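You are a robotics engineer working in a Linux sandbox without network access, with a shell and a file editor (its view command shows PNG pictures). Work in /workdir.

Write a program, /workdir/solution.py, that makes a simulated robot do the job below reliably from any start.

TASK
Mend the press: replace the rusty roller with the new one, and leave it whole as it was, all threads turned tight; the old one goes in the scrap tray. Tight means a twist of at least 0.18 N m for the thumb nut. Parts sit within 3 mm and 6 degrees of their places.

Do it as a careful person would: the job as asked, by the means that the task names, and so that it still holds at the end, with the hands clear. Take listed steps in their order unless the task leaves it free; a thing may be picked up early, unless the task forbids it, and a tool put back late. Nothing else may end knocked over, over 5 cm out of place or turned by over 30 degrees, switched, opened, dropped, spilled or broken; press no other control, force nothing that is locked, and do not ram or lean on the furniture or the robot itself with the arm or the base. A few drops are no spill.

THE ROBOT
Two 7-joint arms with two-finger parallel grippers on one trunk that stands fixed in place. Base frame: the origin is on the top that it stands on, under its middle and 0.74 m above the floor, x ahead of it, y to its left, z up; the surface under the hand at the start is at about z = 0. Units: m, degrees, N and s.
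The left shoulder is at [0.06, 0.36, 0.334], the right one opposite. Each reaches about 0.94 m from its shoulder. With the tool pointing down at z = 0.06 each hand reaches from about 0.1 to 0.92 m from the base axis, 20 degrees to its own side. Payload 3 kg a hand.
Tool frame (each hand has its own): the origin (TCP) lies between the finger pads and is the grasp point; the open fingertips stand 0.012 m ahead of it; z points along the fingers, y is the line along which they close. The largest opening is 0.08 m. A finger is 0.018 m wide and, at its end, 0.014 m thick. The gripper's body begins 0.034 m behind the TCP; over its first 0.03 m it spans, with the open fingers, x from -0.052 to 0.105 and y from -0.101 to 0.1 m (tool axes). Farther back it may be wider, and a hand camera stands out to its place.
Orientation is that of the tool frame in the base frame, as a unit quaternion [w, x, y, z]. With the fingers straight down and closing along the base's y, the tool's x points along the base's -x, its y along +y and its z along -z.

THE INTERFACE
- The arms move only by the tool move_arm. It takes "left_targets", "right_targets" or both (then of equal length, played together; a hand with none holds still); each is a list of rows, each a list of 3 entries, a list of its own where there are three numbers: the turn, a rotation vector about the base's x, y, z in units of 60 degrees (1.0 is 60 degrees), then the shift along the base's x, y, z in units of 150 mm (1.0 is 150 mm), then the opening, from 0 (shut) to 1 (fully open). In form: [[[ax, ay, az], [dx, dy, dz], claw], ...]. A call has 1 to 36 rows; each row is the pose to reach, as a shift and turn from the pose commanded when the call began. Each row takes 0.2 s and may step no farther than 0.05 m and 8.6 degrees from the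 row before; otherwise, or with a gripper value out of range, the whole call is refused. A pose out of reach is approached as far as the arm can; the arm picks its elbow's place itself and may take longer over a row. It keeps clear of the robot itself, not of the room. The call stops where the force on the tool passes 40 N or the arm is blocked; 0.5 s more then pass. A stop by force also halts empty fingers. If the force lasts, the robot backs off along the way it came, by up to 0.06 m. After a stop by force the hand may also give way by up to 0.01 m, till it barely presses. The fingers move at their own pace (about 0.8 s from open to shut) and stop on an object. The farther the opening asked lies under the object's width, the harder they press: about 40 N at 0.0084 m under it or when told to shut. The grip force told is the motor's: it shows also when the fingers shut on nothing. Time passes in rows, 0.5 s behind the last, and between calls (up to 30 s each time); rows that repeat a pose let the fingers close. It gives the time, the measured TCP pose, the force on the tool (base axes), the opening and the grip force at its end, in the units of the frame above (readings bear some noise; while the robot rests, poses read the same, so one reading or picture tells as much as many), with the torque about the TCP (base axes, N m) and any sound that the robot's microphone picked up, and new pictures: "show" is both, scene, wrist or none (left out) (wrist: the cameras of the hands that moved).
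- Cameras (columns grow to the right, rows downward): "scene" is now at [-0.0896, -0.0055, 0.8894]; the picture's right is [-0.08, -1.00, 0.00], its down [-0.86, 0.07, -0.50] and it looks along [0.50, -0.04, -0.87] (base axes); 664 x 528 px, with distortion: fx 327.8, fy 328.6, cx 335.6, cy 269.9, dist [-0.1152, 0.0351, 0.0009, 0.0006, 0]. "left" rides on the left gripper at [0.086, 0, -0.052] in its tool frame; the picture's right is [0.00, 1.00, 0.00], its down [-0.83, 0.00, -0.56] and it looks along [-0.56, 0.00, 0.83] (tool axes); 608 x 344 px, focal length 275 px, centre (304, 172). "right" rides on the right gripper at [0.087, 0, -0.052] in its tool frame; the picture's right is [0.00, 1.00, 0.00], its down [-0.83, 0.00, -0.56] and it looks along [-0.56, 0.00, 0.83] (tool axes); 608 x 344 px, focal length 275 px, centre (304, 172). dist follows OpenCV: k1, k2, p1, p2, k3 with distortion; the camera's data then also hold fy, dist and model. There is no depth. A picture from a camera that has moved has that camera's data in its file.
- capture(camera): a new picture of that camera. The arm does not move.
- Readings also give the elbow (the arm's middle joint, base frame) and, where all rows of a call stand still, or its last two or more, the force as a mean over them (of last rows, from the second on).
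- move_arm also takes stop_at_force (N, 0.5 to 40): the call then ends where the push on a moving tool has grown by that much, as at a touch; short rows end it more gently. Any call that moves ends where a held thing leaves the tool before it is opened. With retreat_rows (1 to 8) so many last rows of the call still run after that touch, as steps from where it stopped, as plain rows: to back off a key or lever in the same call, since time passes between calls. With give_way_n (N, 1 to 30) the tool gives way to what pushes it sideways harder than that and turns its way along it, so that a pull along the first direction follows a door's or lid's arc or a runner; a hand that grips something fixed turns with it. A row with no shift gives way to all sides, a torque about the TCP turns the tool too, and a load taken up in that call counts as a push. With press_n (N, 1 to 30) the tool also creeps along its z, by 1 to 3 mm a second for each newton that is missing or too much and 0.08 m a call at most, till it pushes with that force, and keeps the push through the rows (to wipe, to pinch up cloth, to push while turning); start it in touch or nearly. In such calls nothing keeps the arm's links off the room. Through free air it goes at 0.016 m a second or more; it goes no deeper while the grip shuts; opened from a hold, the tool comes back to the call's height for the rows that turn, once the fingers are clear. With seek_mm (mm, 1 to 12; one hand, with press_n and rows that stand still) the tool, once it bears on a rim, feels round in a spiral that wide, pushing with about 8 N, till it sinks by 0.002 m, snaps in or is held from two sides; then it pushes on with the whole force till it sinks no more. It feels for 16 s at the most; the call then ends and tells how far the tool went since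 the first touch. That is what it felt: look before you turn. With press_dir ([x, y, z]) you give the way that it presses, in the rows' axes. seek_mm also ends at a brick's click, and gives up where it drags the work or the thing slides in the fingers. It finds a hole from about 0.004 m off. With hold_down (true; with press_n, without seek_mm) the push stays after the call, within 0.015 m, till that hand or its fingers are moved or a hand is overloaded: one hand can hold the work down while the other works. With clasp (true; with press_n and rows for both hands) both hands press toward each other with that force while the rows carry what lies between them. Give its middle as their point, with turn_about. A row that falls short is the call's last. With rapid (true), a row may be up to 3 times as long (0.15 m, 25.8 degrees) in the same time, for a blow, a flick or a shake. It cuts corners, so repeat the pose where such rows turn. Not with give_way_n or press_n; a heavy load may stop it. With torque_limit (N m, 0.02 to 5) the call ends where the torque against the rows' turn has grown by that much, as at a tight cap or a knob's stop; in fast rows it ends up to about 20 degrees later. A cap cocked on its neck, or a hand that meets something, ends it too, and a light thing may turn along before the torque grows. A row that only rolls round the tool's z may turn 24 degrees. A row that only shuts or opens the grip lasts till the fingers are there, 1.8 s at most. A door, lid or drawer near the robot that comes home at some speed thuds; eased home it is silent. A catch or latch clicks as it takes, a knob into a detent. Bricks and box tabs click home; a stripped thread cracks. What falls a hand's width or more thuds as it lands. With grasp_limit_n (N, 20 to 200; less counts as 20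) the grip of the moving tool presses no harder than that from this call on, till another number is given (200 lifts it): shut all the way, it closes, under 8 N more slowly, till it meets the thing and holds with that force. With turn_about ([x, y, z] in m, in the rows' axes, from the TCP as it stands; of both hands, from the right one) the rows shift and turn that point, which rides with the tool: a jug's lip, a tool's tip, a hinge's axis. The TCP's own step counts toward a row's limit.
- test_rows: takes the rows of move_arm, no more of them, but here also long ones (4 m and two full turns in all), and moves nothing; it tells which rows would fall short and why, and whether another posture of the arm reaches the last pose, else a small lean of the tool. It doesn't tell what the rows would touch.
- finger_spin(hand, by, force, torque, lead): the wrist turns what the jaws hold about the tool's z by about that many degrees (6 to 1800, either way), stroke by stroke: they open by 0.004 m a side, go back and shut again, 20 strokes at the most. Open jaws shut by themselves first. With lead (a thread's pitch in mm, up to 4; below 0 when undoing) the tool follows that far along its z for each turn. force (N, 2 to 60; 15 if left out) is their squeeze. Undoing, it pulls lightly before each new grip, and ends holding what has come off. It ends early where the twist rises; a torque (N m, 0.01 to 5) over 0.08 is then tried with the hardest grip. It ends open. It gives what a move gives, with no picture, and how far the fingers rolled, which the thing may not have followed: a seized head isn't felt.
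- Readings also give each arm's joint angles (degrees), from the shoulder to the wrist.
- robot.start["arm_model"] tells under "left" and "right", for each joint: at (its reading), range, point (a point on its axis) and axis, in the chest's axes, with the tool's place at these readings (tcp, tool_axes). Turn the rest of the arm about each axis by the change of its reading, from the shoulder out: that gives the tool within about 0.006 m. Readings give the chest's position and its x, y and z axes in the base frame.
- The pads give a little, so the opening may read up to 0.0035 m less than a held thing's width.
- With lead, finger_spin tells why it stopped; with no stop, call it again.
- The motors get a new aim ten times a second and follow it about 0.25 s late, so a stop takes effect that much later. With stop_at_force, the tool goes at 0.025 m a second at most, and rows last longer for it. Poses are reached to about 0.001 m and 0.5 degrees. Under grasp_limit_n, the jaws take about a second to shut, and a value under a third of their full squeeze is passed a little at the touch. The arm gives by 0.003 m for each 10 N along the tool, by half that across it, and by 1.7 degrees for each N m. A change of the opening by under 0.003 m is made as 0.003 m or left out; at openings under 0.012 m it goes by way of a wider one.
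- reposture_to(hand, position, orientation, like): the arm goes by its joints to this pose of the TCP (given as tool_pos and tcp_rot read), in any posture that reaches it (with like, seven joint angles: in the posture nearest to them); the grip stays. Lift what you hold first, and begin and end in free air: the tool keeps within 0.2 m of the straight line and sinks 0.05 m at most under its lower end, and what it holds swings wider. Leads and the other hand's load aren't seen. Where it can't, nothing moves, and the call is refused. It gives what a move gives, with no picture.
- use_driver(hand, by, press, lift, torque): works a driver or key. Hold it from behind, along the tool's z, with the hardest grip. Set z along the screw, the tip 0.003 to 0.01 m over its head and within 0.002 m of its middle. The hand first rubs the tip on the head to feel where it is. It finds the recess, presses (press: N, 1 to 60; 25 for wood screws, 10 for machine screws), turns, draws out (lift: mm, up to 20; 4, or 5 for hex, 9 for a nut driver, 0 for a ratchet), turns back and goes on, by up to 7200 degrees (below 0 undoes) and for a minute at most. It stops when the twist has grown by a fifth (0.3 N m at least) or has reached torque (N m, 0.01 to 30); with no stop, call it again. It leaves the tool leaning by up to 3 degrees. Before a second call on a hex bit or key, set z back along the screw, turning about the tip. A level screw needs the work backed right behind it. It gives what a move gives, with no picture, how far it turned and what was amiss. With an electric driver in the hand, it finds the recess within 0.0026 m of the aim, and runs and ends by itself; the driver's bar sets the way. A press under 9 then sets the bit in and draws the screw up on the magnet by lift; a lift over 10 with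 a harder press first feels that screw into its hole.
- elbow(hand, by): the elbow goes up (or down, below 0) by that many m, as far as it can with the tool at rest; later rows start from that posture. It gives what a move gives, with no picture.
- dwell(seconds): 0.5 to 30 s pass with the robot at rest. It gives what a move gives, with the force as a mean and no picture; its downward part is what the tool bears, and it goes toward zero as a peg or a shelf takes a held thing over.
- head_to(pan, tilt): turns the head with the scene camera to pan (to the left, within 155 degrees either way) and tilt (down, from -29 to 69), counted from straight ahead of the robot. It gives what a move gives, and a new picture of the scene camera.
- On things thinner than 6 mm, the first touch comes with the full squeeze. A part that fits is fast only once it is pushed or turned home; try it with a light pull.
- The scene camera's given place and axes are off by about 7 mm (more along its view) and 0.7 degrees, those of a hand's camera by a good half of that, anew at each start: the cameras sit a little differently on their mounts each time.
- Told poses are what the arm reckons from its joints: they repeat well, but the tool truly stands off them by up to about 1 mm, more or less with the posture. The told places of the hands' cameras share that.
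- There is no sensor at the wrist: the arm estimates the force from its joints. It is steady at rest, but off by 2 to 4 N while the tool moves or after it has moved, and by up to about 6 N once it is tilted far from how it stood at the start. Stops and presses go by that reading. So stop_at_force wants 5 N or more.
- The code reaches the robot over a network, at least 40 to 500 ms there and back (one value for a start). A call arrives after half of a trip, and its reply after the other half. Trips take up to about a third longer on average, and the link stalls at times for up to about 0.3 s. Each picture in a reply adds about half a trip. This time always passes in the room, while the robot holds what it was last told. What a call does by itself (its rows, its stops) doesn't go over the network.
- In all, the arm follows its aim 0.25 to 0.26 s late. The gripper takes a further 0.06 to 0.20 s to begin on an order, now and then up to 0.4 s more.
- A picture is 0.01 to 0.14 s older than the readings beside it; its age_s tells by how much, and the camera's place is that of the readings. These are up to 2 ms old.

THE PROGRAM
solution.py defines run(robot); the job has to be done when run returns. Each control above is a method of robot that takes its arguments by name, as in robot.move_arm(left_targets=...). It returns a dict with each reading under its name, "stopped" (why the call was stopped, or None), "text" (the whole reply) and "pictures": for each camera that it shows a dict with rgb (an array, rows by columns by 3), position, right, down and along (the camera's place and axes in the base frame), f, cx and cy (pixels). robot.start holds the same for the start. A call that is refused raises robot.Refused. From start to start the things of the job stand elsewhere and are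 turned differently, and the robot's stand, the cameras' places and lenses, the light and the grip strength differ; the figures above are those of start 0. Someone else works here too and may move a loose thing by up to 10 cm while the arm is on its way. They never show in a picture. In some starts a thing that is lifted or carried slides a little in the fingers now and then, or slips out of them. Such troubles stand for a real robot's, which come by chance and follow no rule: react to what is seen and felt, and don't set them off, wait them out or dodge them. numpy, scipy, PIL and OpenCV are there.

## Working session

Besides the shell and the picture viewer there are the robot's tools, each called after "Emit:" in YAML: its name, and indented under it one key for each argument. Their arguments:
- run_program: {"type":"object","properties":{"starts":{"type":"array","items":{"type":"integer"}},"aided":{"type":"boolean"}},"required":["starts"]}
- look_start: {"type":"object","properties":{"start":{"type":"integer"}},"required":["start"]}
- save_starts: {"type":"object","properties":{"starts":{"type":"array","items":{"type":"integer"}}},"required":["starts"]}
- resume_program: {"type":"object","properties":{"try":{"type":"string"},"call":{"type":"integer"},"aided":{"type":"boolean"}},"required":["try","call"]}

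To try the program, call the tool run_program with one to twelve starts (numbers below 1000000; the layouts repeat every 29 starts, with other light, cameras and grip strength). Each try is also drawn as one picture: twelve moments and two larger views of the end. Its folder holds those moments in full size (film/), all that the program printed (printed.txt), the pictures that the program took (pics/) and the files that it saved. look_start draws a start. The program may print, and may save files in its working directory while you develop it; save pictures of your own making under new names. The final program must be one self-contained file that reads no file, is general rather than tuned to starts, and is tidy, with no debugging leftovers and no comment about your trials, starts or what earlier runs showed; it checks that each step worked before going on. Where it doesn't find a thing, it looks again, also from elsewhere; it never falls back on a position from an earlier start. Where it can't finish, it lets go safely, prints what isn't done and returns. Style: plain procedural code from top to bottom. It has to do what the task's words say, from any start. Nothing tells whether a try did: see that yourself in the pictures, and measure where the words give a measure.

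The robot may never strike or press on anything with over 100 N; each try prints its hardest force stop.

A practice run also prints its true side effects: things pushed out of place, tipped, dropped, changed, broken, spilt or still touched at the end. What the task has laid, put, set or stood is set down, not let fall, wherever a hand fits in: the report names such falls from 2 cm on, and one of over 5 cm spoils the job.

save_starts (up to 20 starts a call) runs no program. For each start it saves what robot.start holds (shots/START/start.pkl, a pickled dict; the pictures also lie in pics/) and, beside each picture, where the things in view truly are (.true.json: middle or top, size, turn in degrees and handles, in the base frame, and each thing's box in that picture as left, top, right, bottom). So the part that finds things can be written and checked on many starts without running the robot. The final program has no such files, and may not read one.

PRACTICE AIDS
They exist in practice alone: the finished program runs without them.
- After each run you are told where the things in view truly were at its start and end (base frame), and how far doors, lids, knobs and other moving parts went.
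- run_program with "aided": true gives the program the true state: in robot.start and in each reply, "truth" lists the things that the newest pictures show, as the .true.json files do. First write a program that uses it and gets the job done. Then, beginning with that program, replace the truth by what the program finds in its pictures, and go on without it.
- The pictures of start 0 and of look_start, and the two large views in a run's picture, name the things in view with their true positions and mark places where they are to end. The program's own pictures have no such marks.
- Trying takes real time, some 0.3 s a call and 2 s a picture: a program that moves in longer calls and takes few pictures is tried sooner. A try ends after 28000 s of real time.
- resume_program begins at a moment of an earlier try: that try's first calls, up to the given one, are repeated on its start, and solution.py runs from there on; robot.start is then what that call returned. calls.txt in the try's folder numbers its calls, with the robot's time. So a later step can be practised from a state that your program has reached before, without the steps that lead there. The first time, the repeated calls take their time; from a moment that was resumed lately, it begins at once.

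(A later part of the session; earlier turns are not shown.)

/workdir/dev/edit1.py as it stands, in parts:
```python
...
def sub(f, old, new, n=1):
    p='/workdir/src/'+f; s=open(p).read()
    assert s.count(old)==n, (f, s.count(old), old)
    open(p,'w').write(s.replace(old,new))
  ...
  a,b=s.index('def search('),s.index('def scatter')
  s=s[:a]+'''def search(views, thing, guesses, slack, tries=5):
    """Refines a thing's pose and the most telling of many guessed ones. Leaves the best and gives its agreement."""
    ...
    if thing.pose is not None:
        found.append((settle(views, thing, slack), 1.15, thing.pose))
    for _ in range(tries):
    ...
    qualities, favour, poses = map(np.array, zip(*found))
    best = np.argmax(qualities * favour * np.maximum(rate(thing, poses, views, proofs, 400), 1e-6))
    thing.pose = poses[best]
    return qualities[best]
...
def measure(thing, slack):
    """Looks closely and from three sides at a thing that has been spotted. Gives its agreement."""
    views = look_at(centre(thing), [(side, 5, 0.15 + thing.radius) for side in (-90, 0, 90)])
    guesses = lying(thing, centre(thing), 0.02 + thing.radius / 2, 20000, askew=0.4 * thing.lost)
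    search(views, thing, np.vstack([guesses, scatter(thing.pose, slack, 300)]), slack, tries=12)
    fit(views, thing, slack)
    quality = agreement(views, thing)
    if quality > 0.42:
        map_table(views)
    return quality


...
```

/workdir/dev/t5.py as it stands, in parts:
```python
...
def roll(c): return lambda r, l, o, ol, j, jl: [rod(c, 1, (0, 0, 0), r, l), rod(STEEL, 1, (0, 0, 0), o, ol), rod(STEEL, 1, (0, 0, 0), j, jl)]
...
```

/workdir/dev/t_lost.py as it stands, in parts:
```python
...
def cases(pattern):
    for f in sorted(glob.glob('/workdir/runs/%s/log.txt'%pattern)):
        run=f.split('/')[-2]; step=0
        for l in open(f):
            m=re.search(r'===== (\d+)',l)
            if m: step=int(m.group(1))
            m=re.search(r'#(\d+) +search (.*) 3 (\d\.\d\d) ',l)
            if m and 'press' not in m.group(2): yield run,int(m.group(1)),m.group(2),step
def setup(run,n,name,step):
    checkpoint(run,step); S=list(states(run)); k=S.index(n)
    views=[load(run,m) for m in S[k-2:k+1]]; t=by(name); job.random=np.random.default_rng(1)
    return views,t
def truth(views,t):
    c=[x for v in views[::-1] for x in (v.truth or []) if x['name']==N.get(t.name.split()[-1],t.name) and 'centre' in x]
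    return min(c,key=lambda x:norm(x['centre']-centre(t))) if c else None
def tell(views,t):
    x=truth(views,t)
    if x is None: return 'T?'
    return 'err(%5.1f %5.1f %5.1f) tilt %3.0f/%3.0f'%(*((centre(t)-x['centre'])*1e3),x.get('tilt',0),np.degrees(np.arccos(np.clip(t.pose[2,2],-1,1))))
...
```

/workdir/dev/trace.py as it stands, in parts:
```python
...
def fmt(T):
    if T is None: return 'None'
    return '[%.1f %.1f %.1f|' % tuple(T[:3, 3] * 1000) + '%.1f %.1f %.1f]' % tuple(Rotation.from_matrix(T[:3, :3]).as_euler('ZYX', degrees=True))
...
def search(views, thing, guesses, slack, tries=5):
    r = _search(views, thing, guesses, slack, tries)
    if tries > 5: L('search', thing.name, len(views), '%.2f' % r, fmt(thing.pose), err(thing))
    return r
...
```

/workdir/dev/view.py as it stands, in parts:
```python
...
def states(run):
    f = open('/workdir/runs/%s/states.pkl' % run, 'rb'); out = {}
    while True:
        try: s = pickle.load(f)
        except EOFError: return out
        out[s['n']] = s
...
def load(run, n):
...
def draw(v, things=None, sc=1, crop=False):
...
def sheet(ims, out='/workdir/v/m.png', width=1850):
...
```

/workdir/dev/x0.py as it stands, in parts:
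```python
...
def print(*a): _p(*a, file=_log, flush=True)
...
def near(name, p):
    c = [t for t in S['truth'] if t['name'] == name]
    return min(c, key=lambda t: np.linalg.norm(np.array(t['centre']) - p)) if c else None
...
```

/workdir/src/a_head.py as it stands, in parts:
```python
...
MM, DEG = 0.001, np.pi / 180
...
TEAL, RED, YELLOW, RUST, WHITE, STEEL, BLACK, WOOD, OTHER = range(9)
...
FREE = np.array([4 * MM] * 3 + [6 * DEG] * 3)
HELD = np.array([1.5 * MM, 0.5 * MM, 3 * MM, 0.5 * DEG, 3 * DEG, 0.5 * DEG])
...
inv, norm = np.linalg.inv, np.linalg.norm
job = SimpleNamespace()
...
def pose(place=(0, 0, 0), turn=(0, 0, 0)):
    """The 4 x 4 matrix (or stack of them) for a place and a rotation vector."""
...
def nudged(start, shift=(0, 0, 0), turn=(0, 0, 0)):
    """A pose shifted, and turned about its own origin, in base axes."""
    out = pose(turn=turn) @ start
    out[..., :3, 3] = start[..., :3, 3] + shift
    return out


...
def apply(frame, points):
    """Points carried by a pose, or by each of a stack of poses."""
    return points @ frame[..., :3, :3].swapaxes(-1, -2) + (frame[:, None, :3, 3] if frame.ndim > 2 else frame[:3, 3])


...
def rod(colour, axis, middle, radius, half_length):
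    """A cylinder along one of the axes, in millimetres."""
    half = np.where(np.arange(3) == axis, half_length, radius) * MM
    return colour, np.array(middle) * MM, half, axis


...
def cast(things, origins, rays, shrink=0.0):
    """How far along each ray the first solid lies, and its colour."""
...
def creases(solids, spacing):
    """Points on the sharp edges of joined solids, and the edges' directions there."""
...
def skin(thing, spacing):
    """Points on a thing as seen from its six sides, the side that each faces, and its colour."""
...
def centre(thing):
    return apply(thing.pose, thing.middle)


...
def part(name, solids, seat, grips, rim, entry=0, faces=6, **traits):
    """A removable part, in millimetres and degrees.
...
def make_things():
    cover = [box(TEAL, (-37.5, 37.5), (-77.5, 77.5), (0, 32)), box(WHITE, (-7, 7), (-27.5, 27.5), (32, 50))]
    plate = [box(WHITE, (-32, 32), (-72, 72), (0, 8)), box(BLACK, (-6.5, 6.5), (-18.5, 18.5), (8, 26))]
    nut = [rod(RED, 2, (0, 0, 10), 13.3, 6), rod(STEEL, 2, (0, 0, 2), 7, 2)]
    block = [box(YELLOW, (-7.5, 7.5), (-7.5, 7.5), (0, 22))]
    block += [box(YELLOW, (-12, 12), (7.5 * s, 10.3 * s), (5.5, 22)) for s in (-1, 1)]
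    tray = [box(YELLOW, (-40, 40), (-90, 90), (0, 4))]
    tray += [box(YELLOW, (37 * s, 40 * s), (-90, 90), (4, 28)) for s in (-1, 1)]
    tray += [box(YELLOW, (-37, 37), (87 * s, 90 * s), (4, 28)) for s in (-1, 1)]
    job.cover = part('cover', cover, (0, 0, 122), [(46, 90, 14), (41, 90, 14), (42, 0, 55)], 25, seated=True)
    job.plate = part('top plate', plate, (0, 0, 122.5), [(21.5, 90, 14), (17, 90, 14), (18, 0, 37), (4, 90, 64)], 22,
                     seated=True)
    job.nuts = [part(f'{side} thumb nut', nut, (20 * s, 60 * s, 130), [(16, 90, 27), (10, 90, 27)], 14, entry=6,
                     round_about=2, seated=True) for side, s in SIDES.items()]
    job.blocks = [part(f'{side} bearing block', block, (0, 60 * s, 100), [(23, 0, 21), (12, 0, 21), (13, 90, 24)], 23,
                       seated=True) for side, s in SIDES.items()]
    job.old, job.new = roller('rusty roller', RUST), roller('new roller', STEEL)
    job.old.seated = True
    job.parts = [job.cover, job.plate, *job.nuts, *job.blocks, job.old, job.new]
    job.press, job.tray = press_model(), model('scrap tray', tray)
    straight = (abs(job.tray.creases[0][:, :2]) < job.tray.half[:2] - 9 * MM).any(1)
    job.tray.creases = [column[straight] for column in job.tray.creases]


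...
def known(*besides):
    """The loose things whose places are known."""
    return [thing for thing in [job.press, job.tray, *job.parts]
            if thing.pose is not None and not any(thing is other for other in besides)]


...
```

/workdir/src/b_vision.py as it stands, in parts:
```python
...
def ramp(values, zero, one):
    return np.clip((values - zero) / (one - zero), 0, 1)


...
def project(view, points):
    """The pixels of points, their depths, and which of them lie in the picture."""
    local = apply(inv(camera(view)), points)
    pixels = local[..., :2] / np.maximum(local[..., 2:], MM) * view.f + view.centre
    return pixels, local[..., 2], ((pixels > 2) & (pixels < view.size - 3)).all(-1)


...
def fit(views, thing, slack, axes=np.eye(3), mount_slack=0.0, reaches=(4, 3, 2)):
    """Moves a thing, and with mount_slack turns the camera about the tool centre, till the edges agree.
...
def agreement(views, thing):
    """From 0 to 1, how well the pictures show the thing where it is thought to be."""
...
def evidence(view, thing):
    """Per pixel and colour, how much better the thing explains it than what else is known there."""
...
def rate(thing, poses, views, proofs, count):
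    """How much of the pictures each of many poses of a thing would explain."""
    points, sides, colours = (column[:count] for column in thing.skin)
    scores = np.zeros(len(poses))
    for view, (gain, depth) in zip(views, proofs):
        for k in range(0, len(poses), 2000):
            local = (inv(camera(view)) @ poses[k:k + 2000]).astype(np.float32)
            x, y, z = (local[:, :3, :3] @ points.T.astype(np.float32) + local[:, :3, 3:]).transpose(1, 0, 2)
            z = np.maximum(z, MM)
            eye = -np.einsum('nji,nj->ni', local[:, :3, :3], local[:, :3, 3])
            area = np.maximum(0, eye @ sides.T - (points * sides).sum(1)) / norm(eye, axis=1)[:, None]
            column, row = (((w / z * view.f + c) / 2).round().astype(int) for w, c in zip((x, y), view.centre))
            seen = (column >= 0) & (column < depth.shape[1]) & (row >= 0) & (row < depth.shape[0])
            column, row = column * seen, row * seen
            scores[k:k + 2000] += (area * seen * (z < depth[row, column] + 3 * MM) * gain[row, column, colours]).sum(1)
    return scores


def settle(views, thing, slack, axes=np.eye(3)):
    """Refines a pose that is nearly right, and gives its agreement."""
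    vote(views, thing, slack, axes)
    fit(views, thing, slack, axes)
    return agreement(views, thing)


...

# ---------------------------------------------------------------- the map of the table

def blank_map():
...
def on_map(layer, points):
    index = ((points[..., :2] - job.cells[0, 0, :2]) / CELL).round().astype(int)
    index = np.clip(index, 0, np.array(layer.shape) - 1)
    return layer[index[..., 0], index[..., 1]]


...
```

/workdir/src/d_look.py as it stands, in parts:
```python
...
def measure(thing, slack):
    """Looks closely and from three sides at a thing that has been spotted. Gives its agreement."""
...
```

```bash
cd /workdir/dev; python3 - <<'E'
from t_lost import *
ims=[]
for c in cases('021_start[34][90]'):
    if c[1] not in (306,392,425,202,242,339,382,448,540): continue
    views,t=setup(*c); x=truth(views,t)
    if x is None:
        ims+= [cv2.resize(draw(v,[t]),None,fx=.75,fy=.75) for v in views[:2]]; continue
    if x.get('tilt',0)>5: continue
    t.pose=pose(np.array(x['centre'])-.011*Z,(x['yaw']+90)*DEG*Z); q=settle(views,t,FREE)
    proofs=[evidence(v,t) for v in views]; good=t.pose
    flips=nudged(pose(centre(t),[[0,0,0],[np.pi,0,0],[np.pi/2,0,0],[0,np.pi/2,0]])@pose(turn=(x['yaw']+90)*DEG*Z)@pose(-t.middle))
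    print(c[:2],'%.2f'%q,tell(views,t),rate(t,flips,views,proofs,400).round(1), rate(t,flips,views,proofs,90).round(1))
    for v in views[:2]:
        u=project(v,centre(t)[None])[0][0].astype(int); sl=np.s_[u[1]-35:u[1]+35,u[0]-35:u[0]+35]
        ims.append(cv2.resize(np.hstack([v.rgb[sl],np.uint8(np.dstack([v.colours[sl][...,YELLOW]*255]*3))]),None,fx=3,fy=3))
sheet(ims)
E
```

```text
('021_start39', 306) 0.81 err( -0.5  -0.7  -0.9) tilt   0/  0 [84.3 82.4 87.3 94. ] [13.7 24.5 21.8 29.8]
('021_start39', 392) 0.93 err( -0.5  -0.2  -0.9) tilt   0/  0 [88.1 92.6 90.3 97.5] [12.1 26.8 23.8 32.5]
('021_start39', 425) 0.93 err(  0.4   0.4  -0.7) tilt   0/  1 [ 91.9  93.9  97.4 100.1] [16.1 27.  25.7 31.7]
('021_start40', 202) 0.83 err( -0.7   0.4  -0.3) tilt   0/  1 [90.1 83.7 87.3 98. ] [15.7 25.3 23.9 31.6]
('021_start40', 242) 0.81 err( -0.7   0.4  -0.1) tilt   0/  1 [89.8 83.1 85.6 97.2] [15.9 26.  23.5 30.4]
('021_start40', 540) 0.82 err(  0.3   0.3   0.1) tilt   0/  0 [95.3 93.5 99.2 96.1] [16.6 25.  20.9 25.3]
```

View /workdir/v/m.png

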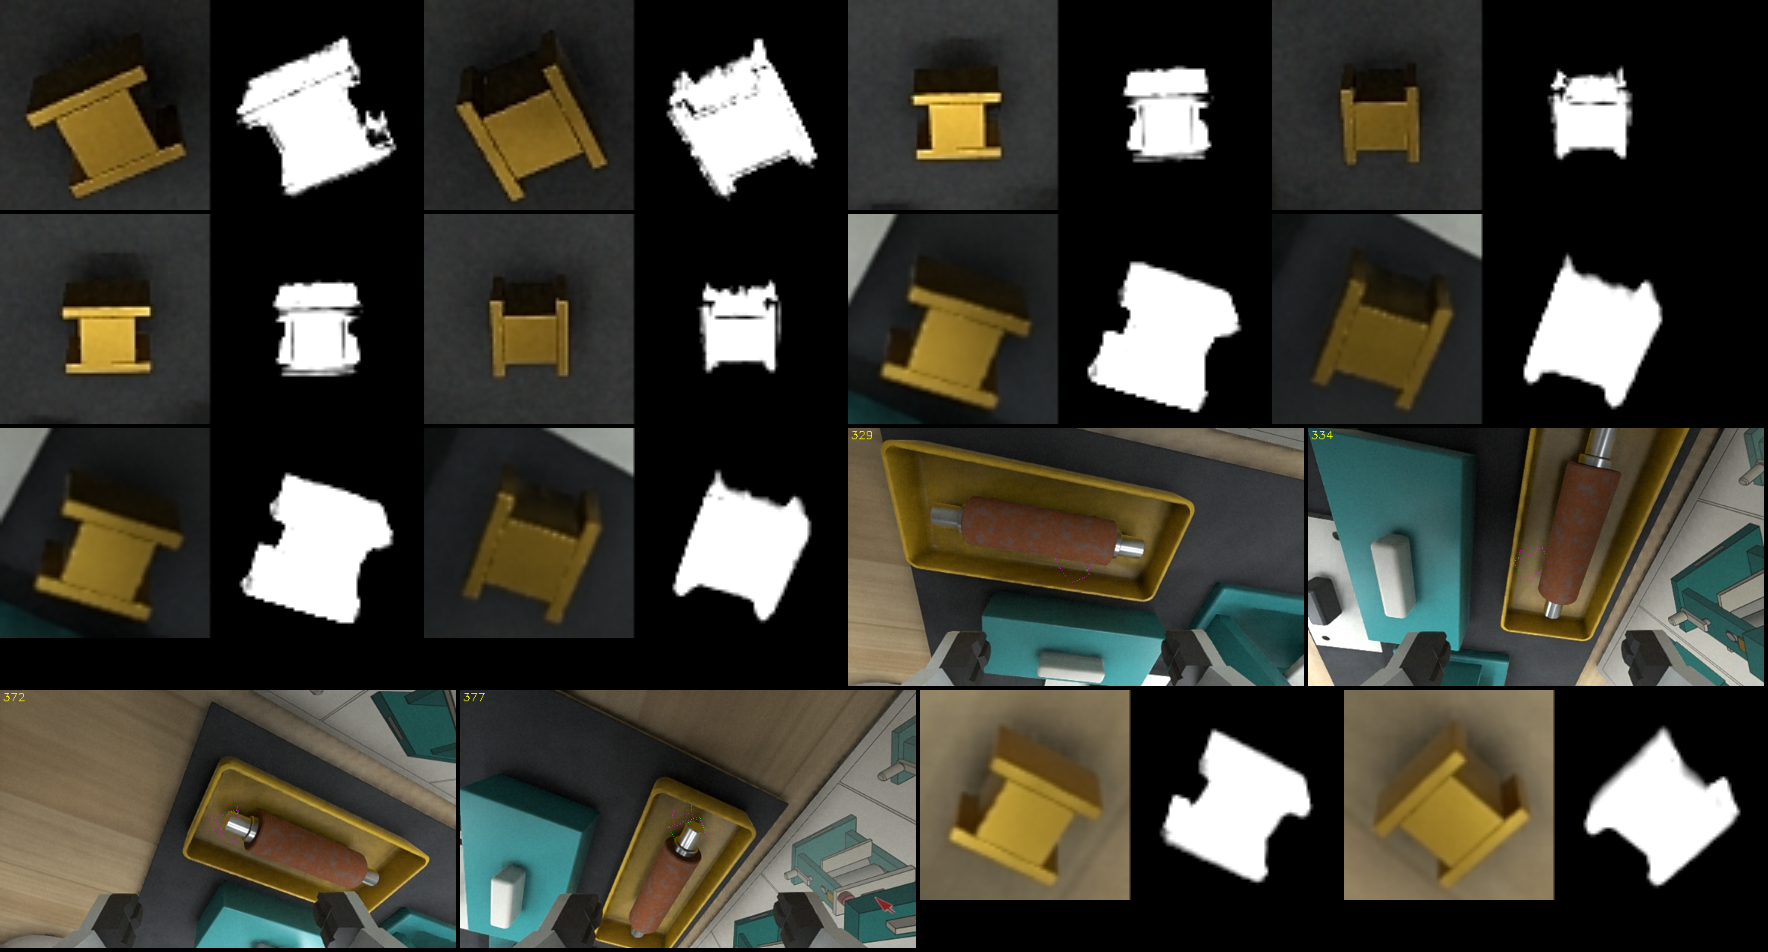

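```bash
cd /workdir; python3 - <<'E'
import glob,re,collections,numpy as np
Q=collections.defaultdict(list)
for f in sorted(glob.glob('runs/02[01]*/log.txt')+glob.glob('runs/019*/log.txt')):
    for l in open(f):
        m=re.search(r'===== \d+ \S+ (.*) real',l)
        if m: name=m.group(1).split()[-1]
        if ' hold ' in l:
            q=[float(x) for x in re.findall(r' (\d\.\d\d)(?= |$)',l.split(']')[1].split(')')[-1])]
            if not q: continue
            Q[name].append(q[-1])
            if q[-1]<.55 or len(q)>1: print(f.split('/')[1],name,l.strip()[:130])
for k,v in Q.items(): print(k,len(v),np.percentile(v,[0,2,10,50]).round(2))
E
```

```text
019_start26 nut 512.5 #118  hold [0.0 -0.0 16.0|-75.0 0.0 180.0] err(0.2 -0.5 -0.2) yaw-87 tilt1/1 0.37 0.37
019_start32 nut 589.2 #154  hold [0.0 -0.0 16.0|-75.0 0.0 180.0] err(0.5 1.0 -0.8) yaw-85 tilt0/1 0.38 0.40
019_start34 block 850.3 #345  hold [-2.7 -0.6 26.2|179.9 0.5 179.2] err(-0.1 0.2 -1.8) yaw-89 tilt1/0 0.53
019_start34 block 851.8 #347  hold [-2.7 -0.6 26.2|179.9 0.5 179.2] err(0.0 -0.2 -2.0) yaw-89 tilt1/0 0.54
019_start37 nut 542.2 #118  hold [0.0 -0.0 16.0|-75.0 0.0 180.0] err(-0.7 0.0 0.4) yaw-87 tilt0/1 0.37 0.39
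021_start39 block 946.0 #319  hold [-4.2 0.1 -4.8|180.0 -26.4 0.2] err(0.3 -1.3 5.7) yaw-180 tilt0/179 0.43
021_start39 block 963.5 #325  hold [-3.9 0.6 1.0|179.1 -28.0 -0.3] err(-0.0 -0.4 -0.8) yaw-90 tilt75/104 0.38 0.51
021_start39 block 1130.7 #405  hold [14.2 -0.3 3.0|177.5 77.8 -1.7] err(-0.1 -1.2 -0.7) yaw-180 tilt0/83 0.34 0.43
021_start39 block 1192.2 #438  hold [-3.3 0.2 -5.3|-179.7 -22.9 -0.1] err(-0.5 -2.0 4.7) yaw180 tilt0/179 0.50
021_start39 block 1205.5 #444  hold [-4.4 0.1 -5.1|-179.9 -24.0 0.2] err(5.4 -0.2 2.4) yaw90 tilt72/108 0.43
021_start40 block 903.3 #255  hold [-0.0 -0.0 -6.0|90.0 0.0 0.0] err(0.1 -0.2 5.5) yaw-171 tilt0/179 0.25 0.25
021_start42 nut 528.0 #118  hold [0.0 -0.0 16.0|-75.0 0.0 180.0] err(0.2 0.1 -1.8) yaw-86 tilt1/1 0.38 0.39
021_start44 nut 581.6 #119  hold [-0.5 0.2 15.5|-74.9 -0.1 179.1] err(-0.6 -0.4 -0.4) yaw-86 tilt0/1 0.49
021_start6 roller 737.6 #234  hold [0.2 -0.0 3.8|89.9 0.1 -179.8] err(-0.1 0.3 -0.2) yaw-90 tilt11/0 0.48
cover 101 [0.65 0.72 0.74 0.82]
nut 442 [0.37 0.67 0.78 0.86]
plate 123 [0.78 0.84 0.88 0.92]
block 293 [0.25 0.53 0.66 0.81]
roller 110 [0.48 0.59 0.68 0.76]
```

```bash
cd /workdir/dev; python3 - <<'E'
from view import *
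ims=[]
for run,ns in (('021_start43',(363,367,455,462,513)),('021_start6',None),('021_start33',None)):
    S=states(run)
    if ns is None: ns=[n for n,s in S.items() if s['held'] and 'nut' in s['held']][5:8]
    for n in ns:
        v=load(run,n); t=job.held
        x=min([x for x in v.truth if x['name']=='thumb nut'],key=lambda x:norm(x['centre']-centre(t)))
        settle([v],t,HELD,v.tool[:3,:3])
        im=draw(v,[t],sc=4); u=(project(v,centre(t)[None])[0][0]*4).astype(int)
        ims.append(im[u[1]-160:u[1]+170,u[0]-180:u[0]+180])
sheet(ims)
E
```

```text
(no output)
```

View /workdir/v/m.png

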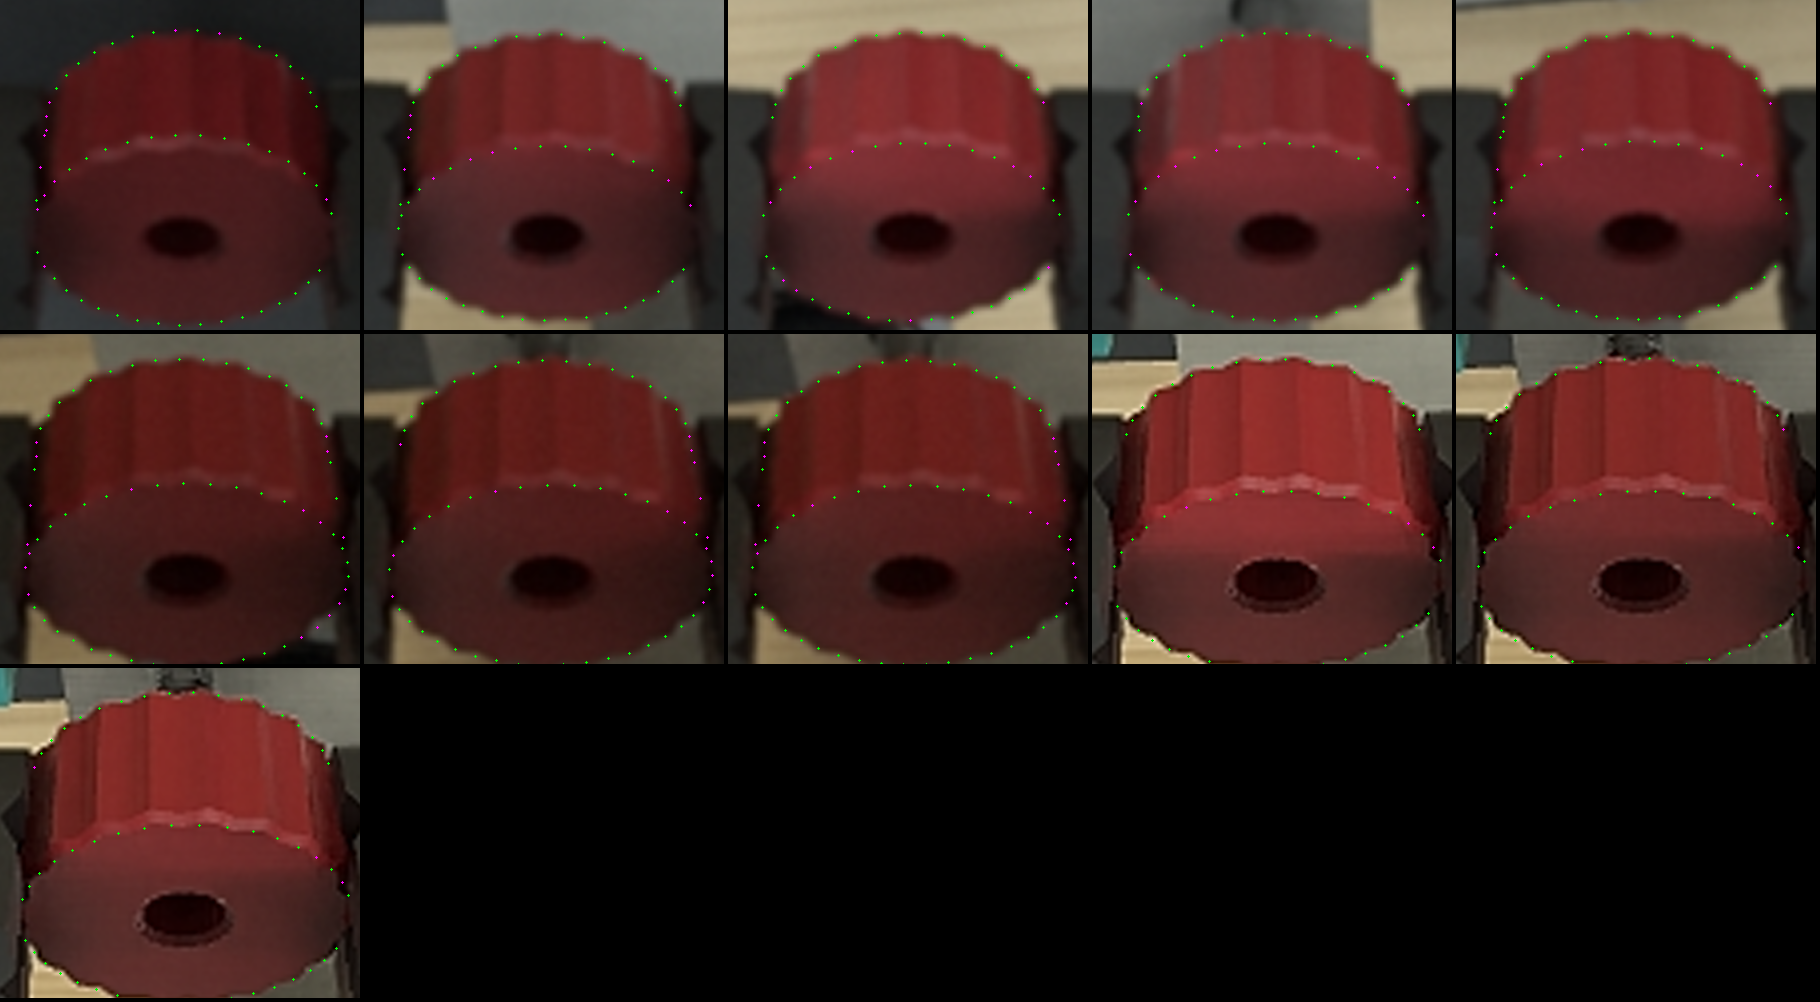

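```bash
cd /workdir/dev; cat > t_nut.py <<'E'
import view
from view import *
D=[]
for run in sorted(r.split('/')[-1] for r in glob.glob('/workdir/runs/02[01]_*')):
    S=states(run); prev=None; eps=[]
    for n,s in S.items():
        h=s['held']
        if h and 'nut' in h:
            if h!=prev: eps.append([])
            eps[-1].append(n)
        prev=h
    for ep in eps:
        if len(ep)<3: continue
        vs=[];tr=[]
        for n in ep[:6]:
            v=load(run,n); t=job.held; x=min([x for x in v.truth if x['name']=='thumb nut'],key=lambda x:norm(x['centre']-centre(t)))
            tr.append(apply(inv(v.tool),np.array(x['centre'])))
            if len(vs)<4: vs.append((v,dict(job.mounts),job.hand,job.hold,{t.name:(t.pose,t.seated) for t in job.parts}))
        D.append((run,vs,np.mean(tr[1:],0),job.press.pose))
def test(solids,held=HELD):
    E=[]
    for run,vs,tr,pp in D:
        t=part('nut',solids,(0,0,0),[(16,90,27)],14,round_about=2); hold=vs[0][3]; e=[]
        for v,m,h,_,th in vs:
            job.mounts,job.hand,job.held=m,h,t; job.press.pose=pp; job.tray.pose=None
            for o in job.parts: o.pose=None
            v.near=v.near[:1]; t.pose=v.tool@hold; q=settle([v],t,held,v.tool[:3,:3]); new=inv(v.tool)@t.pose
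            if len(e)<2: hold=new
            e.append(np.r_[(apply(new,8*MM*Z)-tr)*1e3,q])
        E.append(np.array(e)[[0,1,2]])
    E=np.array(E); return ' | '.join('x %.2f±%.2f z %.2f±%.2f q%.2f'%(E[:,k,0].mean(),E[:,k,0].std(),E[:,k,2].mean(),E[:,k,2].std(),E[:,k,3].mean()) for k in range(3))
def nut(r=13.3,lo=4,hi=16,hole=0):
    return [rod(RED,2,(0,0,(lo+hi)/2),r,(hi-lo)/2),rod(STEEL,2,(0,0,lo/2),7,lo/2)]+([rod(OTHER,2,(0,0,hi),hole,.3)] if hole else [])
if __name__=='__main__':
    print(len(D))
    for kw in ({},dict(r=13.15),dict(r=13.0),dict(hole=3),dict(r=13.15,hole=3)): print(kw,test(nut(**kw)),flush=True)
    for z,tilt in ((1,3),(.5,3),(1,1),(3,1),(.5,1)):
        h=HELD.copy(); h[2]=z*MM; h[4]=tilt*DEG; print(z,tilt,test(nut(),h),flush=True)
E
python3 t_nut.py
```

```text
Traceback (most recent call last):
  File "/workdir/dev/t_nut.py", line 5, in <module>
    S=states(run); prev=None; eps=[]
  File "/workdir/dev/view.py", line 7, in states
    f = open('/workdir/runs/%s/states.pkl' % run, 'rb'); out = {}
FileNotFoundError: [Errno 2] No such file or directory: '/workdir/runs/020_start34/states.pkl'
```

```bash
cd /workdir/dev; sed -i "s#runs/02\[01\]_\*#runs/021_*#" t_nut.py; python3 t_nut.py
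```

```text
21
{} x -0.04±0.60 z -0.23±0.66 q0.85 | x -0.59±0.41 z 0.18±0.34 q0.85 | x -0.60±0.47 z 0.24±0.28 q0.67
{'r': 13.15} x 0.56±0.52 z -0.62±0.63 q0.84 | x 0.07±0.41 z -0.26±0.33 q0.83 | x 0.15±0.52 z -0.23±0.45 q0.65
{'r': 13.0} x 0.93±0.56 z -0.83±0.64 q0.80 | x 0.59±0.39 z -0.59±0.40 q0.80 | x 0.85±0.45 z -0.71±0.43 q0.64
{'hole': 3} x -0.38±0.74 z 0.07±0.71 q0.76 | x -0.73±0.48 z 0.28±0.41 q0.75 | x -0.54±0.61 z 0.31±0.46 q0.60
{'r': 13.15, 'hole': 3} x 0.11±0.72 z -0.23±0.78 q0.76 | x -0.11±0.53 z -0.13±0.41 q0.75 | x 0.12±0.64 z -0.17±0.48 q0.59
1 3 x -0.02±0.50 z -0.23±0.60 q0.84 | x -0.54±0.37 z 0.13±0.30 q0.85 | x -0.56±0.50 z 0.23±0.40 q0.67
0.5 3 x 0.20±0.34 z -0.38±0.59 q0.84 | x -0.21±0.45 z -0.09±0.41 q0.84 | x -0.35±0.44 z 0.09±0.34 q0.67
1 1 x -0.03±0.35 z -0.21±0.53 q0.84 | x -0.67±0.39 z 0.24±0.38 q0.83 | x -0.61±0.49 z 0.32±0.31 q0.67
3 1 x -0.18±0.42 z -0.10±0.61 q0.84 | x -0.89±0.57 z 0.40±0.49 q0.83 | x -0.59±0.56 z 0.34±0.44 q0.66
0.5 1 x 0.14±0.27 z -0.34±0.57 q0.83 | x -0.36±0.42 z 0.04±0.41 q0.84 | x -0.47±0.52 z 0.21±0.34 q0.67
```

```bash
cd /workdir; rm -rf dev/src_v21; cp -r src dev/src_v21; cat dev/edit1.py | head -20; cd dev; python3 - <<'E'
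from edit1 import *
sub(A,"rod(RED, 2, (0, 0, 10), 13.3, 6)","rod(RED, 2, (0, 0, 10), 13.15, 6)")
sub(B,"""    scores = np.zeros(len(poses))
    for view, (gain, depth) in zip(views, proofs):""","""    sides = sides * ((sides @ thing.skin[1].T > 0).sum(1) / (sides @ sides.T > 0).sum(1))[:, None]
    scores = np.zeros(len(poses))
    for view, (gain, depth) in zip(views, proofs):""")
sub(B,'''def search(views, thing, guesses, slack, tries=5):''','''def afloat(thing, place):
    """How far over the table, or over a known thing, a thing would be at a pose."""
    points = apply(place, thing.creases[0])
    drops = cast(known(thing), points + 3 * MM * Z, -Z)[0] - 3 * MM
    return np.minimum(drops, points[:, 2] - on_map(job.floor, points)).min()


def search(views, thing, guesses, slack, tries=5):''')
sub(B,"""    best = np.argmax(qualities * favour * np.maximum(rate(thing, poses, views, proofs, 400), 1e-6))
""","""    favour *= 1 - 0.3 * ramp(np.abs([afloat(thing, place) for place in poses]), 1.5 * MM, 4 * MM)
    best = np.argmax(qualities * favour * np.maximum(rate(thing, poses, views, proofs, 400), 1e-6) ** 0.7)
""")
sub(B,"found.append((settle(views, thing, slack), 1.15, thing.pose))","found.append((settle(views, thing, slack), 1.1, thing.pose))")
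sub(D,"""    fit(views, thing, slack)
    quality = agreement(views, thing)
""","""    if thing.faces > 1:
        rolled = thing.pose @ pose(thing.middle, Rotation.create_group('O').as_rotvec()) @ pose(-thing.middle)
        search(views, thing, np.array([nudged(place, -afloat(thing, place) * Z) for place in rolled]), slack, tries=24)
    fit(views, thing, slack)
    quality = agreement(views, thing)
""")
E
python3 t_lost.py '021_*'
```

```text
import re
def sub(f, old, new, n=1):
    p='/workdir/src/'+f; s=open(p).read()
    assert s.count(old)==n, (f, s.count(old), old)
    open(p,'w').write(s.replace(old,new))
A,B,C,D,E='a_head.py','b_vision.py','c_motion.py','d_look.py','e_task.py'
if __name__=='__main__':
  sub(A,"MOUNT = np.array([5 * MM] * 3 + [0.6 * DEG] * 3)\n","SHIFTED = np.array([5 * MM] * 3 + [0] * 3)\n")
  sub(A,"""    job.press, job.tray = press_model(), model('scrap tray', tray)
""","""    job.press, job.tray = press_model(), model('scrap tray', tray)
    straight = (abs(job.tray.creases[0][:, :2]) < job.tray.half[:2] - 9 * MM).any(1)
    job.tray.creases = [column[straight] for column in job.tray.creases]
""")
  sub(A,'''def hand_points(gap):''','''def pads_model():
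    """The rubber pads on the wide open fingers, with their sharp outer edges."""
    pads = model('pads', [box(BLACK, x, (42 * s, y * s), (-5.3, 9.9))
                          for x, y in (((-8.75, 8.75), 48.75), ((7, 8.75), 49.65)) for s in (-1, 1)])
    points, along = creases(pads.solids, 0.7 * MM)
    outer = abs(points[:, 1]) > 43 * MM
    pads.creases = points[outer], along[outer]
start34 320 top plate q 0.87 err( -0.5  -0.5   0.2) tilt   0/  1 13s
start39 306 earing block q 0.81 err( -0.5  -0.7  -0.9) tilt   0/  0 12s
start39 349 earing block q 0.90 err(  0.2  -0.5  -1.2) tilt  90/ 89 13s
start39 392 earing block q 0.93 err( -0.5  -0.2  -0.9) tilt   0/  0 13s
start39 425 earing block q 0.93 err(  0.4   0.4  -0.7) tilt   0/  1 13s
start39 469 earing block q 0.84 err( -0.3  -0.3  -0.5) tilt  90/ 90 13s
start39 509 earing block q 0.54 err(  2.9   0.3   1.5) tilt   0/159 13s
start40 202 earing block q 0.83 err( -0.7   0.4  -0.3) tilt   0/  1 12s
start40 220 earing block q 0.79 err( -0.6   0.5   0.1) tilt   0/  1 12s
start40 242 earing block q 0.81 err( -0.7   0.5  -0.0) tilt   0/  1 12s
start40 339 earing block q 0.38 T? 6s
start40 364 earing block q 0.43 T? 7s
start40 382 earing block q 0.40 T? 9s
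start40 411 earing block q 0.41 T? 9s
start40 430 earing block q 0.35 T? 10s
start40 448 earing block q 0.78 err(  0.0   0.1   0.4) tilt  90/ 89 12s
start40 487 earing block q 0.80 err(  0.1   0.1   0.3) tilt  90/ 90 12s
start40 540 earing block q 0.82 err(  0.3   0.3   0.1) tilt   0/  0 12s
start43 606 ht thumb nut q 0.92 err( -0.2   0.8   0.2) tilt   0/  3 14s
start44 278 earing block q 0.82 err( -0.3  -0.1   0.5) tilt 109/110 12s
start45 319 top plate q 0.81 err(  0.3   0.1   1.1) tilt   0/  1 13s
start45 348 top plate q 0.80 err( -0.1   0.2   0.8) tilt   0/  1 13s
```

```bash
cd /workdir/dev; python3 - <<'E'
from t_lost import *
c=[c for c in cases('021_start39') if c[1]==509][0]
views,t=setup(*c); view.look_at=lambda *a: views; view.map_table=lambda v: None; t.lost=True
s0=view.settle
def s(v,t,*a):
    p=t.pose; q=s0(v,t,*a); print('%.2f'%q,fmt(p),fmt(t.pose),tell(views,t),'%.1f'%(afloat(t,t.pose)*1e3)); return q
view.settle=s
measure(t,FREE)
sheet([draw(v,[t],sc=4,crop=True) for v in views])
E
```

```text
0.00 [265.7 -126.6 20.3|-145.8 -79.1 56.8] [268.4 -126.0 16.4|175.2 -72.2 95.5] err(  4.3   1.0  -3.9) tilt   0/ 92 -7.7
0.34 [274.4 -116.3 20.9|-16.4 -90.0 0.0] [274.9 -117.8 21.1|62.9 -85.5 -70.7] err(  0.0  -0.3   1.4) tilt   0/ 89 -0.4
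0.40 [264.5 -103.0 19.2|1.4 0.0 90.0] [266.0 -103.3 19.4|-0.5 -2.3 84.2] err(  1.9   1.8   0.5) tilt   0/ 84 0.4
0.45 [257.6 -113.7 33.8|-104.1 4.7 -146.0] [259.9 -117.0 33.0|-97.8 4.2 -155.4] err(  0.6  -0.9   3.1) tilt   0/155 -0.8
0.39 [264.8 -105.3 19.2|-179.0 0.0 -90.0] [266.0 -103.5 19.3|179.5 2.2 -83.6] err(  1.9   1.6   0.5) tilt   0/ 84 0.3
0.29 [253.9 -119.2 19.2|114.2 0.0 90.0] [252.6 -117.7 20.8|110.1 2.7 87.5] err( -1.1   2.1   1.3) tilt   0/ 88 1.3
0.41 [263.3 -126.1 19.2|176.5 0.0 90.0] [265.7 -126.7 18.8|178.8 2.2 80.2] err(  1.8   0.1   0.7) tilt   0/ 80 0.3
0.23 [270.8 -106.1 29.2|-20.7 5.2 117.3] [270.9 -105.4 30.0|-15.9 2.1 118.3] err(  4.1   1.3   4.8) tilt   0/118 1.2
0.00 [265.5 -126.9 19.7|179.1 -82.4 94.9] [268.2 -126.3 17.2|168.5 -71.8 101.9] err(  4.2   0.7  -3.6) tilt   0/ 94 -7.6
0.26 [261.4 -104.0 19.2|-160.2 0.0 -90.0] [262.9 -102.4 24.0|-166.0 5.8 -92.0] err(  1.6   3.0   3.6) tilt   0/ 92 2.9
0.35 [257.3 -114.0 32.8|78.5 -3.5 137.4] [259.3 -117.2 33.3|80.4 -4.3 149.7] err(  0.8  -1.4   3.8) tilt   0/149 -0.5
0.24 [274.6 -121.4 23.2|-119.5 7.7 96.7] [277.5 -121.5 27.7|-120.9 3.4 98.8] err(  4.2   0.2   6.1) tilt   0/ 99 4.7
0.32 [265.5 -125.9 19.2|2.3 0.0 -90.0] [266.3 -128.8 20.5|1.5 -1.9 -88.9] err(  2.0  -1.8   0.7) tilt   0/ 89 1.0
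0.54 [259.9 -117.0 33.0|-97.8 4.2 -155.4] [262.9 -115.9 31.8|-88.8 0.9 -159.2] err(  2.8   0.4   1.5) tilt   0/159 -1.5
0.42 [274.7 -117.6 29.6|-180.0 -65.1 170.1] [274.8 -115.5 28.3|-170.6 -69.0 166.6] err(  0.6   1.4   4.5) tilt   0/110 -0.3
0.47 [265.2 -103.2 25.6|-172.3 -65.1 -99.9] [263.8 -104.6 27.6|164.8 -64.6 -75.4] err( -0.6   0.4   8.8) tilt   0/ 84 4.3
0.51 [258.9 -115.4 34.6|-3.8 -24.5 -175.4] [260.8 -116.3 32.8|-0.1 -15.7 -173.0] err( -0.2   1.1   2.3) tilt   0/163 -1.6
0.43 [275.4 -114.8 29.6|9.9 65.1 -170.1] [274.6 -114.9 28.9|13.1 65.4 -166.9] err(  0.6   1.3   4.4) tilt   0/114 -0.8
0.40 [264.1 -127.3 22.7|-10.9 -24.5 -85.4] [263.6 -126.9 18.2|-9.4 -25.2 -79.8] err(  0.5  -0.0  -0.1) tilt   0/ 81 -3.9
0.49 [275.9 -115.1 28.1|-88.2 4.2 114.6] [275.5 -115.9 27.1|-90.1 1.7 114.4] err(  1.5   0.3   2.5) tilt   0/114 -0.6
0.56 [259.5 -115.2 33.9|79.2 -4.2 155.4] [262.7 -115.8 31.6|90.9 -0.5 157.3] err(  3.0   0.3   1.4) tilt   0/157 -1.7
0.41 [264.0 -127.1 22.7|168.1 24.5 85.4] [262.2 -126.9 18.0|167.1 23.9 81.3] err( -0.1  -0.2  -0.4) tilt   0/ 82 -4.1
0.53 [264.5 -127.4 23.6|-175.3 -65.1 80.1] [267.0 -125.6 21.2|-174.1 -67.9 84.0] err(  2.9   1.4   1.7) tilt   0/ 88 -2.4
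0.54 [260.7 -115.0 33.9|-93.4 4.2 -155.4] [263.0 -115.8 31.8|-89.2 0.5 -159.2] err(  2.9   0.3   1.5) tilt   0/159 -1.4
0.50 [263.8 -128.0 23.6|4.6 65.1 -80.1] [267.0 -125.6 21.4|6.7 68.4 -83.4] err(  2.9   1.4   1.9) tilt   0/ 88 -2.1
0.44 [258.9 -115.9 34.6|175.0 24.5 175.4] [260.9 -116.0 31.0|179.3 22.6 173.5] err(  1.1   1.2   0.9) tilt   0/157 -3.7
0.49 [275.2 -117.0 28.1|85.1 -4.2 -114.6] [275.6 -115.9 26.8|89.7 -1.8 -113.7] err(  1.5   0.3   2.3) tilt   0/114 -0.7
0.33 [255.6 -112.7 16.7|-106.4 4.2 -65.4] [253.5 -109.6 19.5|-95.5 8.0 -64.2] err( -0.7   4.8   4.2) tilt   0/ 65 2.4
0.41 [267.2 -104.5 24.7|-5.6 -24.5 94.6] [263.9 -102.9 23.6|0.3 -24.1 89.1] err( -0.1   2.1   3.8) tilt   0/ 89 0.5
0.40 [255.6 -112.3 16.7|72.4 -4.2 65.4] [253.5 -112.3 20.0|79.0 1.1 65.9] err( -0.7   1.9   4.5) tilt   0/ 66 3.8
0.53 [270.5 -113.8 12.5|90.8 -4.2 -24.6] [270.0 -115.7 11.1|90.1 -0.2 -18.2] err(  2.6   0.3   1.5) tilt   0/ 18 -0.2
0.36 [268.0 -105.1 24.7|166.6 24.5 -94.6] [266.4 -102.6 21.3|171.1 26.1 -90.5] err(  0.8   2.6   1.3) tilt   0/ 90 -2.3
0.47 [265.3 -103.3 25.6|8.7 65.1 99.9] [263.4 -104.1 28.2|-1.7 65.4 87.5] err( -0.5   0.9   8.4) tilt   0/ 89 4.2
0.54 [254.1 -114.5 18.2|-168.6 -65.1 -9.9] [254.6 -114.8 20.0|-168.4 -65.9 -10.5] err(  0.7   1.2   4.4) tilt   0/ 66 1.6
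0.53 [255.5 -114.7 18.2|14.1 65.1 9.9] [254.6 -115.0 20.0|11.6 65.6 10.2] err(  0.6   1.1   4.5) tilt   0/ 66 1.7
0.55 [270.7 -114.2 12.5|-90.8 4.2 24.6] [270.0 -115.7 11.2|-90.1 0.4 18.5] err(  2.6   0.3   1.6) tilt   0/ 18 -0.2
0.49 [268.1 -112.8 12.5|-2.4 -24.5 4.6] [268.7 -113.6 12.8|-0.8 -23.1 3.0] err(  0.4   1.9   2.9) tilt   0/ 23 0.6
0.48 [267.5 -112.6 12.5|-178.8 24.5 -4.6] [268.6 -113.6 12.5|179.6 22.6 -2.6] err(  0.4   1.9   2.7) tilt   0/ 23 0.5<string>:243: UserWarning: Gimbal lock detected. Setting third angle to zero since it is not possible to uniquely determine all angles.
```

```bash
cd /workdir/dev; python3 - <<'E'
from edit1 import *
sub(D,"""    if thing.faces > 1:
        rolled = thing.pose @ pose(thing.middle, Rotation.create_group('O').as_rotvec()) @ pose(-thing.middle)
        search(views, thing, np.array([nudged(place, -afloat(thing, place) * Z) for place in rolled]), slack, tries=24)
""","""    for level in (True, False) if thing.faces > 1 else ():
        search(views, thing, rolled(thing, level), slack, tries=12)
""")
sub(B,'''# ---------------------------------------------------------------- the map of the table
''','''def rolled(thing, level):
    """The poses of a thing rolled onto each of its sides and laid down there: level, or at its present lean."""
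    rolls = pose(turn=[roll.as_rotvec() for roll in Rotation.create_group('O') if roll.apply(X).sum() > 0])
    middle = thing.pose @ pose(thing.middle)
    upward = middle[:3, abs(middle[2, :3]).argmax()]
    poses = nudged(middle, turn=level * upward[2] * np.cross(upward, Z)) @ rolls @ pose(-thing.middle)
    return np.array([nudged(place, -afloat(thing, place) * Z) for place in poses])


# ---------------------------------------------------------------- the map of the table
''')
E
python3 t_lost.py '021_*'
```

```text
start34 320 top plate q 0.87 err( -0.5  -0.5   0.3) tilt   0/  1 13s
start39 306 earing block q 0.81 err( -0.5  -0.6  -0.9) tilt   0/  0 13s
start39 349 earing block q 0.90 err(  0.2  -0.6  -1.2) tilt  90/ 89 15s
start39 392 earing block q 0.93 err( -0.5  -0.2  -0.9) tilt   0/  0 15s
start39 425 earing block q 0.93 err(  0.4   0.4  -0.7) tilt   0/  1 14s
start39 469 earing block q 0.84 err( -0.3  -0.3  -0.5) tilt  90/ 90 14s
start39 509 earing block q 0.85 err( -0.2   0.3  -0.7) tilt   0/  1 14s
start40 202 earing block q 0.83 err( -0.7   0.4  -0.3) tilt   0/  1 13s
start40 220 earing block q 0.79 err( -0.6   0.5   0.1) tilt   0/  1 13s
start40 242 earing block q 0.81 err( -0.7   0.4  -0.0) tilt   0/  1 13s
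start40 339 earing block q 0.34 T? 7s
start40 364 earing block q 0.41 T? 8s
start40 382 earing block q 0.36 T? 10s
start40 411 earing block q 0.39 T? 10s
start40 430 earing block q 0.35 T? 10s
start40 448 earing block q 0.78 err(  0.0   0.1   0.4) tilt  90/ 89 12s
start40 487 earing block q 0.80 err(  0.1   0.1   0.3) tilt  90/ 90 12s
start40 540 earing block q 0.83 err(  0.3   0.3   0.1) tilt   0/  0 12s
start43 606 ht thumb nut q 0.92 err( -0.2   0.8   0.2) tilt   0/  3 15s
start44 278 earing block q 0.83 err( -0.3  -0.1   0.5) tilt 109/110 13s
start45 319 top plate q 0.81 err(  0.3   0.1   1.1) tilt   0/  1 13s
start45 348 top plate q 0.80 err( -0.1   0.2   0.8) tilt   0/  1 13s
```

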